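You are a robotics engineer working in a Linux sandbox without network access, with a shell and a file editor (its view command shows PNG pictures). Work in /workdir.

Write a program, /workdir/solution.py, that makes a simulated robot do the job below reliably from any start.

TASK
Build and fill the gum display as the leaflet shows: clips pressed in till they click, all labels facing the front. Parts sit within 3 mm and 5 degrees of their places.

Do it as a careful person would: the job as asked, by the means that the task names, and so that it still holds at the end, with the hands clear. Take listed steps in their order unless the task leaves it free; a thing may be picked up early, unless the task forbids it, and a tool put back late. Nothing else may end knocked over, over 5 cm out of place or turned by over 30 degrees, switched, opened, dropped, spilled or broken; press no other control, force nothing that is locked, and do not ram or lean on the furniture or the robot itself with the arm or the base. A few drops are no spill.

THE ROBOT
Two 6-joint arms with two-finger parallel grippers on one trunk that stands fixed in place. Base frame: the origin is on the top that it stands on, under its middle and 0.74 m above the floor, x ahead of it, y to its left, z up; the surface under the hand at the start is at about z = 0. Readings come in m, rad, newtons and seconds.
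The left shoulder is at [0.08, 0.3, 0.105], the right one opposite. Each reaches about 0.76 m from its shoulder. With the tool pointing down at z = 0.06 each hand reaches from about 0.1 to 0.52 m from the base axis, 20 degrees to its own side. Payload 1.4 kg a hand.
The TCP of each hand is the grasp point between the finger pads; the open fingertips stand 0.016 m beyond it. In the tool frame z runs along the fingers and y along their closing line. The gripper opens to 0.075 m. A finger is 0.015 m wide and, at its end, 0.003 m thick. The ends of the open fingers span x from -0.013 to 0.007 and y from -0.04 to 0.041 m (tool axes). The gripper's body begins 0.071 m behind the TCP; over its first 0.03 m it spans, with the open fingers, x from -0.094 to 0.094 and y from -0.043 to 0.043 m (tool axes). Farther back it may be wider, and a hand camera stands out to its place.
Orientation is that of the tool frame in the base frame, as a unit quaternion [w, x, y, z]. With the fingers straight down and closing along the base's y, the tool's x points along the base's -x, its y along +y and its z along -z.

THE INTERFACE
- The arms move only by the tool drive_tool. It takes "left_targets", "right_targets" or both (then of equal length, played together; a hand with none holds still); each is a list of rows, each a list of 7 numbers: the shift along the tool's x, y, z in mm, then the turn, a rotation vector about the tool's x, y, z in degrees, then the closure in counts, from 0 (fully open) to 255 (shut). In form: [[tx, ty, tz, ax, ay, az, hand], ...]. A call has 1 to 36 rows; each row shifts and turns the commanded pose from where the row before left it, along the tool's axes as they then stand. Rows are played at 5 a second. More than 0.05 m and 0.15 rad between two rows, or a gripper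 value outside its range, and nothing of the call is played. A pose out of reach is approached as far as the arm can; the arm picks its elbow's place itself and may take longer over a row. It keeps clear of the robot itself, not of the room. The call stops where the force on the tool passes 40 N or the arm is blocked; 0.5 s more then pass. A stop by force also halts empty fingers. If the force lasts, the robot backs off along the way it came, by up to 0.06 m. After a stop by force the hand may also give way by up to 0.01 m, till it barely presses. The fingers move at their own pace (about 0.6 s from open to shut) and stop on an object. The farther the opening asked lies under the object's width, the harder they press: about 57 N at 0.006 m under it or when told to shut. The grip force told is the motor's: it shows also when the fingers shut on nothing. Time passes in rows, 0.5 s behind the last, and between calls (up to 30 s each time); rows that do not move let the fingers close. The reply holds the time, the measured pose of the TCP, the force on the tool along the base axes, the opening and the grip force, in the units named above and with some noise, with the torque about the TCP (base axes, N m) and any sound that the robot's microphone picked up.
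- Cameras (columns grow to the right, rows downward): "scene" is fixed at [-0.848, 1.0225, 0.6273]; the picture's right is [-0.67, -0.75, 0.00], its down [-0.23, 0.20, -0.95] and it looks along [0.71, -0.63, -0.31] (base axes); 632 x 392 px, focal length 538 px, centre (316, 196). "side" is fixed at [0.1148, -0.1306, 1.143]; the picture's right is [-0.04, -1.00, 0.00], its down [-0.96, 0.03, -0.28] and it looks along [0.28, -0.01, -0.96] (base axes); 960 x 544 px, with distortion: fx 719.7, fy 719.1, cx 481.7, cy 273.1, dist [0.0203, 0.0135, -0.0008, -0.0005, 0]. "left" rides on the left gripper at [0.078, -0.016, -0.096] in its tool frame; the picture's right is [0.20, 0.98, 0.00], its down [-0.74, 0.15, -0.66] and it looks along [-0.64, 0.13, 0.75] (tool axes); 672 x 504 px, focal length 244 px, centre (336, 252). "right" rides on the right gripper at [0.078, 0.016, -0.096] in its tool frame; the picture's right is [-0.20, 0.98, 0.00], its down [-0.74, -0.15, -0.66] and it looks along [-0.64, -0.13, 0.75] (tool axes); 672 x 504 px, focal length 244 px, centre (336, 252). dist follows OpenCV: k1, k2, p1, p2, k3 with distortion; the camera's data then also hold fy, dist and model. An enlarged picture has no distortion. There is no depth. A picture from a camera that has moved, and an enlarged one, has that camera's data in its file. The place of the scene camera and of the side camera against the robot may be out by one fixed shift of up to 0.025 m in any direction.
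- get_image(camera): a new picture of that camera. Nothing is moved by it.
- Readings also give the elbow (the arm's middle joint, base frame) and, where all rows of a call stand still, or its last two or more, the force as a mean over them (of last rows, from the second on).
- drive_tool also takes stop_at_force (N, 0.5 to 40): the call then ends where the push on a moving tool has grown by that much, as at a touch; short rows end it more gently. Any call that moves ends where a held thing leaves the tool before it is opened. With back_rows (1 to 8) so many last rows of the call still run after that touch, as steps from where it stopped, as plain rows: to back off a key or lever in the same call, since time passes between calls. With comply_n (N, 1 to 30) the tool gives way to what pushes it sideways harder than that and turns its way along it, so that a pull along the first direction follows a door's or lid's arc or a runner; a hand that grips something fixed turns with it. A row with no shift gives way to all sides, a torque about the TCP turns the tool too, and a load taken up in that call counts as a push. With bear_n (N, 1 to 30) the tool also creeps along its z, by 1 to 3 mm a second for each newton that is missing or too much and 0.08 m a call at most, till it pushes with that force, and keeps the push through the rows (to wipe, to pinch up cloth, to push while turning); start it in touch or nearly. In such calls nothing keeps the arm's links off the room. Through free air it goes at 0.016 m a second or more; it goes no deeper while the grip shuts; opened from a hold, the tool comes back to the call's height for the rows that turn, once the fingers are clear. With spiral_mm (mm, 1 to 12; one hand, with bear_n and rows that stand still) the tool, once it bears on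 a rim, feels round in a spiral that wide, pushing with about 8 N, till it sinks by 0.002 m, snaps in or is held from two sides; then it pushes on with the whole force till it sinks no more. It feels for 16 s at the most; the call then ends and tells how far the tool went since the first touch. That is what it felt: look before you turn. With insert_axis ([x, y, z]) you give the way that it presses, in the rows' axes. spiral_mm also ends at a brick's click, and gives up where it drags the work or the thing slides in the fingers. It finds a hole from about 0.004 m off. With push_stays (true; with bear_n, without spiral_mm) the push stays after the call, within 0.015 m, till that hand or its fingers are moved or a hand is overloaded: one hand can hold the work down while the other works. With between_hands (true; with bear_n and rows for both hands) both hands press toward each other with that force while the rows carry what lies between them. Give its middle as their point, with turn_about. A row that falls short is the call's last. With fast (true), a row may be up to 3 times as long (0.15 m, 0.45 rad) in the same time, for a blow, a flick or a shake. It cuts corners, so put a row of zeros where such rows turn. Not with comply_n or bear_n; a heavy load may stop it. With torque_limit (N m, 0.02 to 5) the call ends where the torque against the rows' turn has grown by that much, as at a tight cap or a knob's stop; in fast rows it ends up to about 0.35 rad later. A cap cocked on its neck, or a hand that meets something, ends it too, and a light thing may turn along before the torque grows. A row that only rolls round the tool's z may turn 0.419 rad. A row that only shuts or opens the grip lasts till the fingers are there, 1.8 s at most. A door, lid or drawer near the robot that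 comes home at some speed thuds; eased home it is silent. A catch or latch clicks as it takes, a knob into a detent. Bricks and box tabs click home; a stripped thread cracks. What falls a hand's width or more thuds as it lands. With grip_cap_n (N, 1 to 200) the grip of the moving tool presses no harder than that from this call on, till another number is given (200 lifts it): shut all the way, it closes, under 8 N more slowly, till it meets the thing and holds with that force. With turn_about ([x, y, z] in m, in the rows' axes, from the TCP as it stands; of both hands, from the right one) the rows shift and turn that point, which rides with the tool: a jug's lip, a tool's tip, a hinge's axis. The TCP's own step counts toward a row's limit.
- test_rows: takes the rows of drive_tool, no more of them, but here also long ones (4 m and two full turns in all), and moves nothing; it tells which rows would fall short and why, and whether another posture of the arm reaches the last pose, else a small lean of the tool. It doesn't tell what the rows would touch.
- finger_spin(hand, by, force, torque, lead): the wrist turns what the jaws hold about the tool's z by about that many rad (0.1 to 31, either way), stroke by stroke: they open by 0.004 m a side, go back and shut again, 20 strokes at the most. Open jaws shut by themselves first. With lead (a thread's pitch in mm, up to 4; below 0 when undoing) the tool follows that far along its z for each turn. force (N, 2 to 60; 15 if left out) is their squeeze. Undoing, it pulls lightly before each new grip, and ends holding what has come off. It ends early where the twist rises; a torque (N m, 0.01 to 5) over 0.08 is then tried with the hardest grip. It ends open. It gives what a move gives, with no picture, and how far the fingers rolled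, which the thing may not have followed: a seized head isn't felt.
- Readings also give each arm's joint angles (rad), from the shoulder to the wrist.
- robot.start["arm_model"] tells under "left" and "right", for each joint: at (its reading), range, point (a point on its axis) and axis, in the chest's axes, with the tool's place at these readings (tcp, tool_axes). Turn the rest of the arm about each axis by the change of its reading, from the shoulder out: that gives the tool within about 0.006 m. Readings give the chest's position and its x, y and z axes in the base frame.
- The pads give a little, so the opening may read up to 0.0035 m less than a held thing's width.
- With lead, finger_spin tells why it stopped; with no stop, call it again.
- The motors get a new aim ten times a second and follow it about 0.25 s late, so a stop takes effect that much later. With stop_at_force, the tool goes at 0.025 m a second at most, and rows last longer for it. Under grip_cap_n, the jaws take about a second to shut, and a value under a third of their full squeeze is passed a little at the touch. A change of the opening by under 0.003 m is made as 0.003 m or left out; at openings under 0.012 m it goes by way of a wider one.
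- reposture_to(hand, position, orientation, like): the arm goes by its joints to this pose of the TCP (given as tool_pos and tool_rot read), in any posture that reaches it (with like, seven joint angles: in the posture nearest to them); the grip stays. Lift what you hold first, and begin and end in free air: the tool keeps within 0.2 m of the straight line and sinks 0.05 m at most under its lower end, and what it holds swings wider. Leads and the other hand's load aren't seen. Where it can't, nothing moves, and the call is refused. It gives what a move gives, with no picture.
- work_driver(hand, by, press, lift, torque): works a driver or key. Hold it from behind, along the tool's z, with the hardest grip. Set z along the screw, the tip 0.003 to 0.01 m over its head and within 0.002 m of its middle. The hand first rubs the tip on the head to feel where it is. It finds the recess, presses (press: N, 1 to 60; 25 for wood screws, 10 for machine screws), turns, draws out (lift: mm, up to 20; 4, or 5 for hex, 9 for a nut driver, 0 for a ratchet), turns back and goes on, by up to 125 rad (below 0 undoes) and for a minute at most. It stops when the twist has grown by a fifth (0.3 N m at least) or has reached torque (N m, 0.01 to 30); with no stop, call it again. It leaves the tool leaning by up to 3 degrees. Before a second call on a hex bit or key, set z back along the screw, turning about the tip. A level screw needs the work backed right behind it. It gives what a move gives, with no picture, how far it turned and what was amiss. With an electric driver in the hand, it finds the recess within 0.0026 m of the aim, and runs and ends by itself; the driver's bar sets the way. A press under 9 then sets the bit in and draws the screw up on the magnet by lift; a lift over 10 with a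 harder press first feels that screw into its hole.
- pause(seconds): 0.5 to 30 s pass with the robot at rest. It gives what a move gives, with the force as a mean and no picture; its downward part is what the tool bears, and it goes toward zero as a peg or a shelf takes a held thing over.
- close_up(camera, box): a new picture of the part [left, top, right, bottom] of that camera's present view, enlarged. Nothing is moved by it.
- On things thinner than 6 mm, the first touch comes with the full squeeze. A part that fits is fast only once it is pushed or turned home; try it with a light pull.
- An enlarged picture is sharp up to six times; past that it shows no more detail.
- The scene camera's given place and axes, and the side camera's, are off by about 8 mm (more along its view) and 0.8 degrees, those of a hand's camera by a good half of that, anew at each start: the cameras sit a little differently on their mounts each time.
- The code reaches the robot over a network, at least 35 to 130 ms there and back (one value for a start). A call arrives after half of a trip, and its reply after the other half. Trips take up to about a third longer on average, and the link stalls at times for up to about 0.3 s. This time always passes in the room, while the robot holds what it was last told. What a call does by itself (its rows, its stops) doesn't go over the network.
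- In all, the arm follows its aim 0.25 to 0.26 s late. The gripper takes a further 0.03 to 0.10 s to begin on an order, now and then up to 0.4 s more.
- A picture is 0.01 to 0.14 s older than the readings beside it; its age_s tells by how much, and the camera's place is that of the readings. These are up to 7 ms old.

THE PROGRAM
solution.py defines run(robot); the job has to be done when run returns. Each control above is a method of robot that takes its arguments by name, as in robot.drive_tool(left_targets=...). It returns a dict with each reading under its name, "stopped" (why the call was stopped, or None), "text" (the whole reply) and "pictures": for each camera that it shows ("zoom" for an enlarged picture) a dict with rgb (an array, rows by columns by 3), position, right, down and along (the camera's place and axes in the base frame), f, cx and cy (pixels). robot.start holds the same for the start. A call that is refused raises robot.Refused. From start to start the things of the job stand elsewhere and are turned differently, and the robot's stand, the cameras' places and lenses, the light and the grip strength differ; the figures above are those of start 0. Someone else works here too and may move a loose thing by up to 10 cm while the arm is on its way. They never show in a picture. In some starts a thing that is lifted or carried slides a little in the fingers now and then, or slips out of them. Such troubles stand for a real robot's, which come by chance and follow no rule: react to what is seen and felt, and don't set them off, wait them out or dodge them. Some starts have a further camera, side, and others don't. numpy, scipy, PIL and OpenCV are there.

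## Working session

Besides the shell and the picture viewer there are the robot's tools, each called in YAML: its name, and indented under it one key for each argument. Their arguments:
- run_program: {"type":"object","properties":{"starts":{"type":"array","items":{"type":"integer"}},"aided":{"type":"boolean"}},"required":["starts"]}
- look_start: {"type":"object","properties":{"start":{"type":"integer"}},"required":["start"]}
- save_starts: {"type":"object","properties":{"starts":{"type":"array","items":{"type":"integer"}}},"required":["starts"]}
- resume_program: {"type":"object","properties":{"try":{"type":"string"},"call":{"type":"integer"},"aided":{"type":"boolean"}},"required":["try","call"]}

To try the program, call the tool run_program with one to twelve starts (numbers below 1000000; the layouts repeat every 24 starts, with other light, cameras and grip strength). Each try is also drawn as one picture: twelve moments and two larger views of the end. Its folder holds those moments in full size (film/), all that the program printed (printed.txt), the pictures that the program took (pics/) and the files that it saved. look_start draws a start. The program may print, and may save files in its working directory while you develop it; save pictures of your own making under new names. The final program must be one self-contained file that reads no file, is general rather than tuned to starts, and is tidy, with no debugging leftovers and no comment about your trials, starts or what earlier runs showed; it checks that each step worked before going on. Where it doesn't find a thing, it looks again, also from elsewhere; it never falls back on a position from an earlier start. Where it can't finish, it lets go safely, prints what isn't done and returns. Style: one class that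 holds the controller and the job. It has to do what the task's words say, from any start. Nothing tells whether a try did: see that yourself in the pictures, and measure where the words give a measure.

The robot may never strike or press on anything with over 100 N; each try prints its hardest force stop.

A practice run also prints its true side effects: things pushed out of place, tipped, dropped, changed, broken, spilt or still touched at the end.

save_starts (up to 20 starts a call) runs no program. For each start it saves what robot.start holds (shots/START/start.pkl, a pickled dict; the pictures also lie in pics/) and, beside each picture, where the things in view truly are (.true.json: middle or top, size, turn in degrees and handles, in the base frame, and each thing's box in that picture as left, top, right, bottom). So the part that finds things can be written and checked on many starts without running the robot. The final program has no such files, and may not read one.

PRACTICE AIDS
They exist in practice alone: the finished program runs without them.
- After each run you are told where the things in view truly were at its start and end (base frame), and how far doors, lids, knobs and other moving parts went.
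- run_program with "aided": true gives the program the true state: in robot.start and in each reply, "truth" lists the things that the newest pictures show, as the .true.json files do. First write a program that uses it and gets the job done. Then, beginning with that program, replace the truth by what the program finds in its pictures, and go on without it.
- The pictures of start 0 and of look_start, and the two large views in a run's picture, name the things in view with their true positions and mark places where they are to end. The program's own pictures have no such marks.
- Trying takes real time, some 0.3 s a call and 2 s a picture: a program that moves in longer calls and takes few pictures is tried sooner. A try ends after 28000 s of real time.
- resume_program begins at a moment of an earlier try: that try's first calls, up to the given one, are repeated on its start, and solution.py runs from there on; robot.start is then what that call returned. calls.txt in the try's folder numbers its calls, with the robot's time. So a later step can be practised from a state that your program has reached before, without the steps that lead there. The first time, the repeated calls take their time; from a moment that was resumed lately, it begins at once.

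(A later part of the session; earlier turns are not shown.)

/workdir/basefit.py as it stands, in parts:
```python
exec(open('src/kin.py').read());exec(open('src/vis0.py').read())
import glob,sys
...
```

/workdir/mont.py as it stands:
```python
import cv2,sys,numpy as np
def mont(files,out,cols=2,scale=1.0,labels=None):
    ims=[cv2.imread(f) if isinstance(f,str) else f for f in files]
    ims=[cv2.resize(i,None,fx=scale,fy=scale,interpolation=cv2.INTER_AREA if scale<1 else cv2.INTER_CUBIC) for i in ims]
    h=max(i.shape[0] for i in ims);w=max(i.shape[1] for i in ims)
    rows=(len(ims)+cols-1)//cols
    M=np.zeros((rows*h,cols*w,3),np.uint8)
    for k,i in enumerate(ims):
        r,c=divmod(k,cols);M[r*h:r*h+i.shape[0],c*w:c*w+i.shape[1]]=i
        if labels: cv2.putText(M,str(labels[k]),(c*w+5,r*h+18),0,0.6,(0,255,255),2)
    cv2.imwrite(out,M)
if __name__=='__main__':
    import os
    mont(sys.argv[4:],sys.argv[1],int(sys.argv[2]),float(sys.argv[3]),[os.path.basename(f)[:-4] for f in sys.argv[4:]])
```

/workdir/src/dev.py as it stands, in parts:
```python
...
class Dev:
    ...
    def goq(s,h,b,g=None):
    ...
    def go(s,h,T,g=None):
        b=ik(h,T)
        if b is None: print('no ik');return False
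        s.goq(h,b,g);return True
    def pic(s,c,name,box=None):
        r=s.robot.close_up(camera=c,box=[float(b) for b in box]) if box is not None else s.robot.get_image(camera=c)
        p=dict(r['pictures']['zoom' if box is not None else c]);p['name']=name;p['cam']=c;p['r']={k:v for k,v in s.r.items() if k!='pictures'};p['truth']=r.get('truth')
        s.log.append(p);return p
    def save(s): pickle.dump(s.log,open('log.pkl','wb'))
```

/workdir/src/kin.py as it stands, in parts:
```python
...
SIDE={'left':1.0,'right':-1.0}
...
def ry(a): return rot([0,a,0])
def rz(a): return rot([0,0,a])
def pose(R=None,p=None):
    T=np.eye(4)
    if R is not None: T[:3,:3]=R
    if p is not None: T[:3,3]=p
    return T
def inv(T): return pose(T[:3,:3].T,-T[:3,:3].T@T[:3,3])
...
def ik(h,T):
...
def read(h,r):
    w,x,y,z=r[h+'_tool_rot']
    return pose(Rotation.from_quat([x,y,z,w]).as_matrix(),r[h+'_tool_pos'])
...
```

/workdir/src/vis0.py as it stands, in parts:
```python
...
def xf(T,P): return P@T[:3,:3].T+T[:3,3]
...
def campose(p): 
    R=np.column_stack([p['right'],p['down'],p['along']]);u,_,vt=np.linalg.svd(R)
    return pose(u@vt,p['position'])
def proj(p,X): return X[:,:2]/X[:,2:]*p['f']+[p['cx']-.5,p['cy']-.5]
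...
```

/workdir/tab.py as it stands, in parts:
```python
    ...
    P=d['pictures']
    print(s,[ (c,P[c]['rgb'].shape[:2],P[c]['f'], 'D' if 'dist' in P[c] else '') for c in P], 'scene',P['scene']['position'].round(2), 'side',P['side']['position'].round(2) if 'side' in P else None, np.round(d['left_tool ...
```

View /workdir/v/a.png

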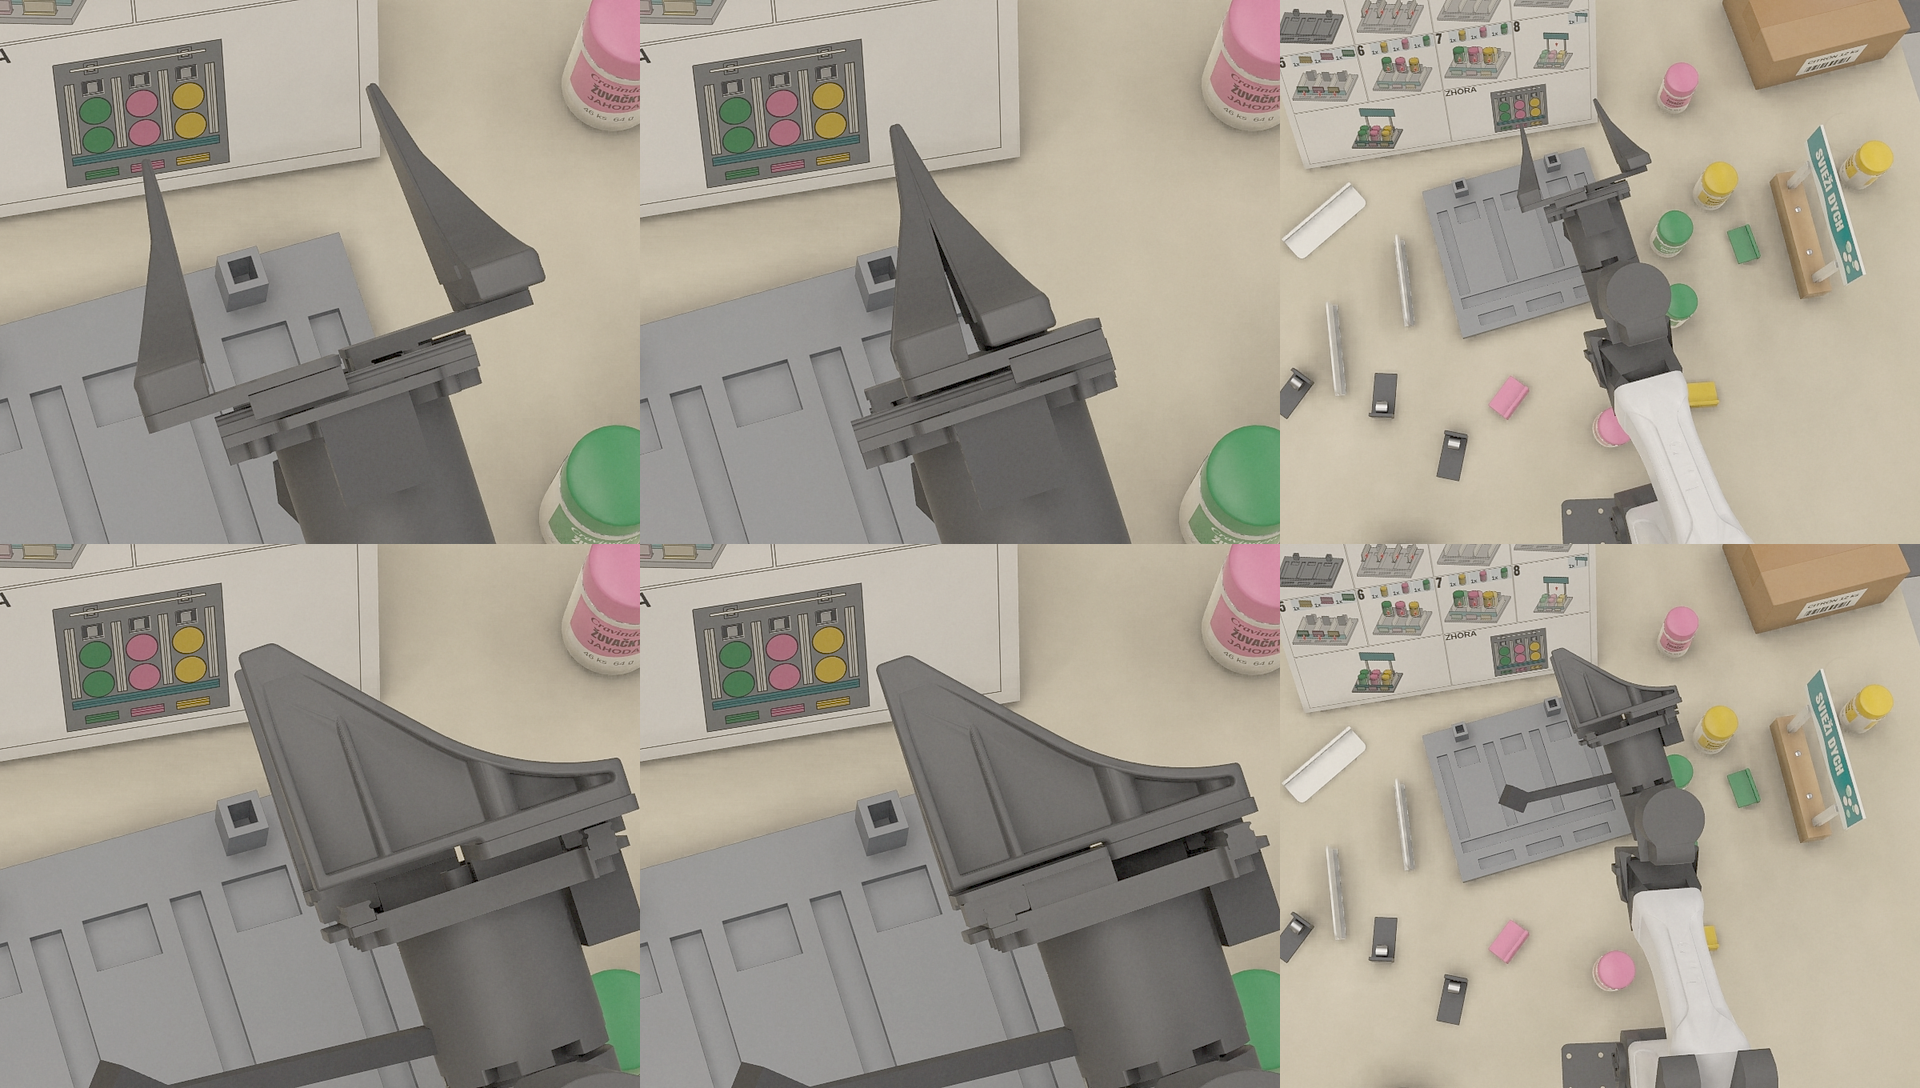

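View /workdir/v/b.png

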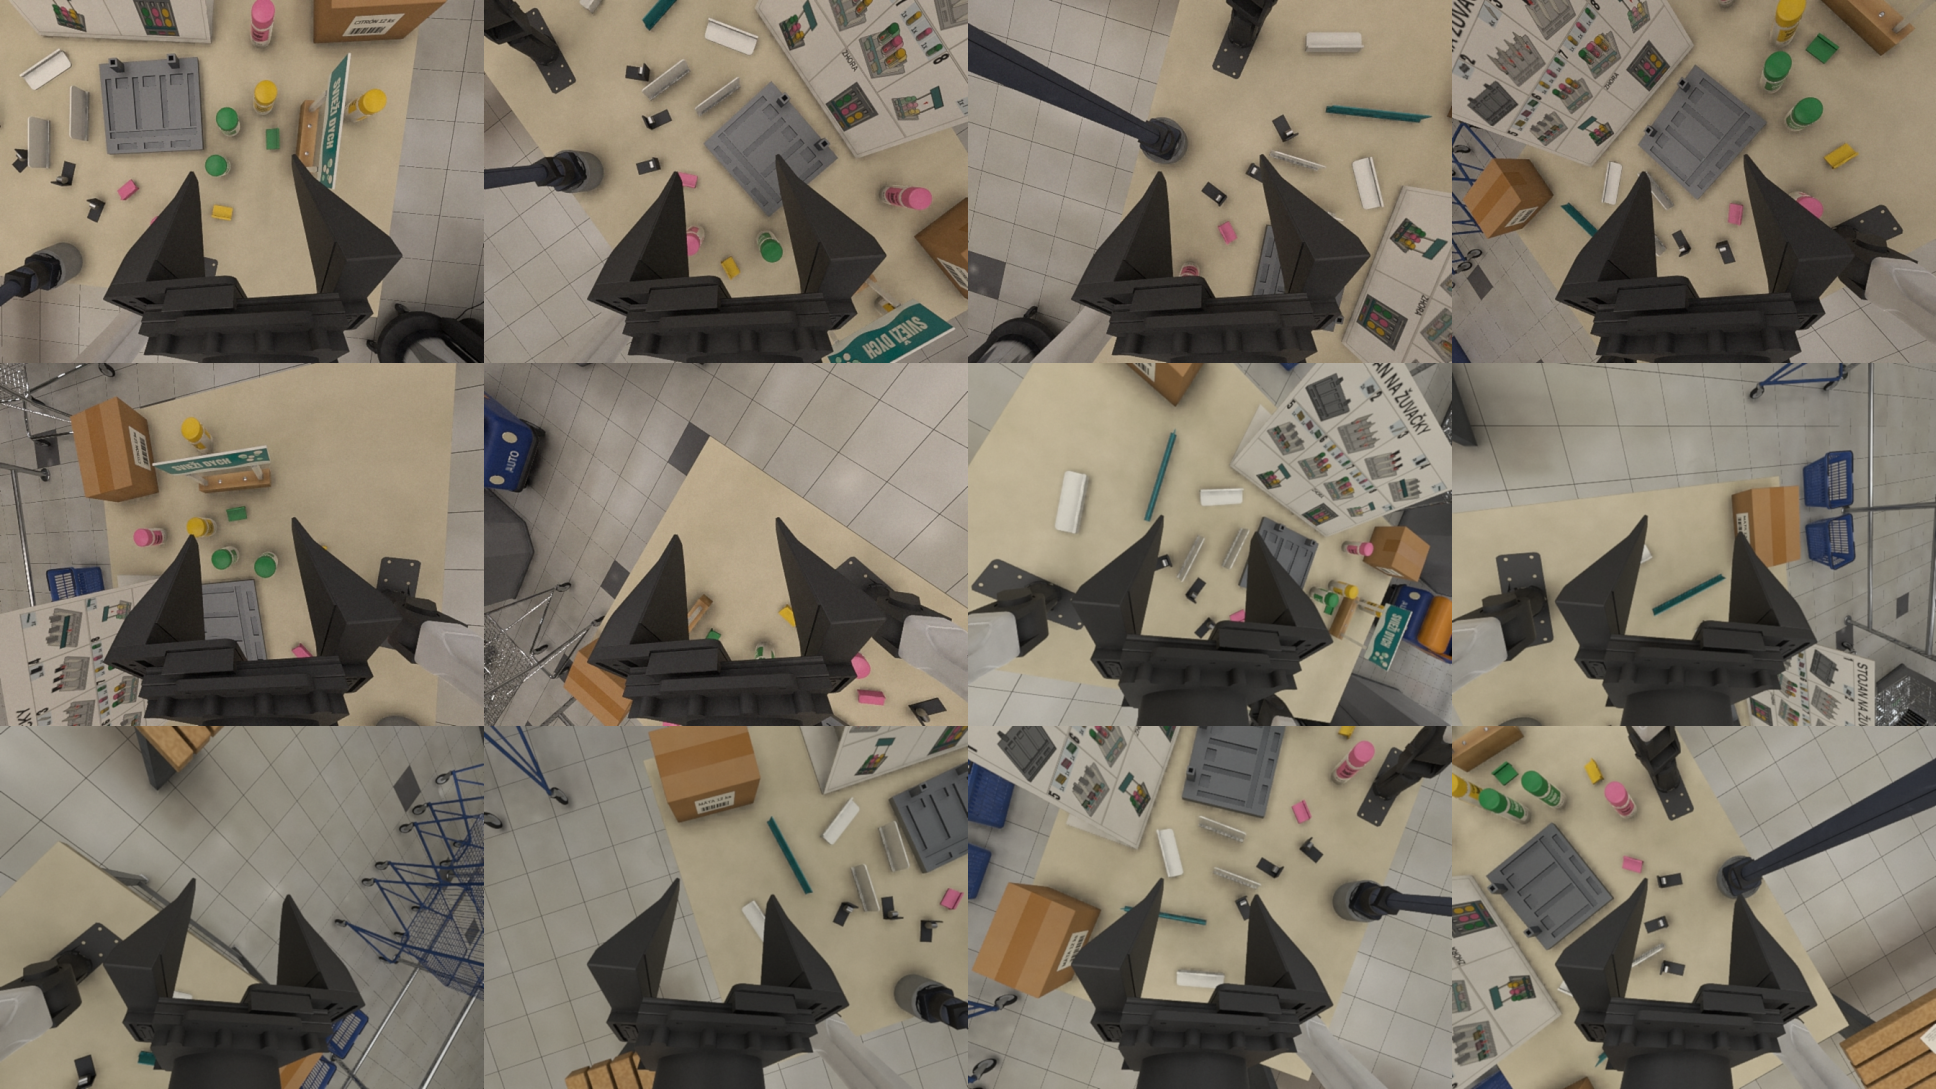

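```bash
cd /workdir; df -h . | tail -1; cat > grect.py <<'E'
exec(open('src/kin.py').read())
from mont import mont
L=pickle.load(open('runs/006_start0/log.pkl','rb'))
out=[]
for k,tip,back,off in ((0,(258+160,123),(343+160,358),0),(2,(895-640+160,125),(985-640+160,375),0),(6,(895-640+160,660-544),(985-640+160,915-544),0),(1,(1558-1280+160,113),(1632-1280+160,315),0),(5,(1556-1280+160,650-544),(1626-1280+160,850-544),0)):
    p=L[k];im=(255*(p['rgb'][...,::-1]/255.)**.6).astype(np.uint8);dist=(np.array(p['r']['right_tool_pos'])-p['position'])@p['along']
    s=p['f']/dist/1000;z=np.subtract(tip,back);z=z/np.linalg.norm(z);x=np.array([-z[1],z[0]]);S=3 if k in(0,2,6) else 1.5
    A=np.c_[x*s/S,-z*s/S];M=np.c_[A,np.array(tip)-A@[315,30]]
    o=cv2.warpAffine(im,M,(630,520),flags=cv2.WARP_INVERSE_MAP|cv2.INTER_CUBIC);st=10 if S==3 else 20
    g=o.copy()
    for v in range(-300,301,st):
        cv2.line(g,(int(315+v*S),0),(int(315+v*S),600),(0,0,255));cv2.line(g,(0,int(30+(16-v)*S)),(700,int(30+(16-v)*S)),(0,0,255))
    o=cv2.addWeighted(o,.7,g,.3,0)
    for v in range(-300,301,st):
        cv2.putText(o,str(v),(int(305+v*S),12),0,.33,(255,0,0));cv2.putText(o,str(v),(0,int(34+(16-v)*S)),0,.35,(255,0,0))
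    out.append(o)
mont(out,'v/a.png',3)
E
python3 grect.py
cat > src/e3.py <<'E'
def run(robot):
    d=Dev(robot);rng=np.random.default_rng(int(abs(robot.start['pictures']['scene']['position'][0])*1e4));truth=robot.start['truth']
    for h in SIDE:
        T=d.cmd[h];a=ik(h,T);c=xf(T,np.array([0,0,-.08]));R=rz(a[0])@ry(-.4)@rz(-a[0])
        d.go(h,pose(R,c+[0,0,.13]-R@c)@T)
    d.goq('left',[1.5,-.2,1.5,1.5,.6,-1.9])
    for h,s in (('right',1),('left',-1)):
        for a1,a5,a6,g in ((-1.5,-.6,1.9,0),(-.8,-.6,1.9,0),(0,-.6,1.9,0),(.8,-.5,1.9,255),(.9,.6,-1.9,255),(0,.6,-1.9,255)):
            d.goq(h,[a1*s,-.2,1.5,1.5,a5*s,a6*s],g);p=d.pic(h,'survey')
            c=[]
            for t in truth:
                X=xf(inv(campose(p)),np.array([t['centre']]));u=proj(p,X)[0]
                if 50<u[0]<620 and 40<u[1]<200: c.append((t,u,max(45,(max(t['size'])*.5+.03)*244/X[0,2])))
            for k in rng.permutation(len(c))[:2]:
                t,u,w=c[k];d.pic(h,t['name'],[max(0,u[0]-w),max(0,u[1]-w),min(672,u[0]+w),u[1]+w])['thing']=t
        d.goq(h,[-1.3*s,-.2,1.5,1.5,.6*s,-1.9*s])
    for p in d.log: del p['rgb']
    d.save()
E
cat src/kin.py src/vis0.py src/dev.py src/e3.py > solution.py
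```

```text
/dev/vda        252G  1.8G   80G   3% /
```

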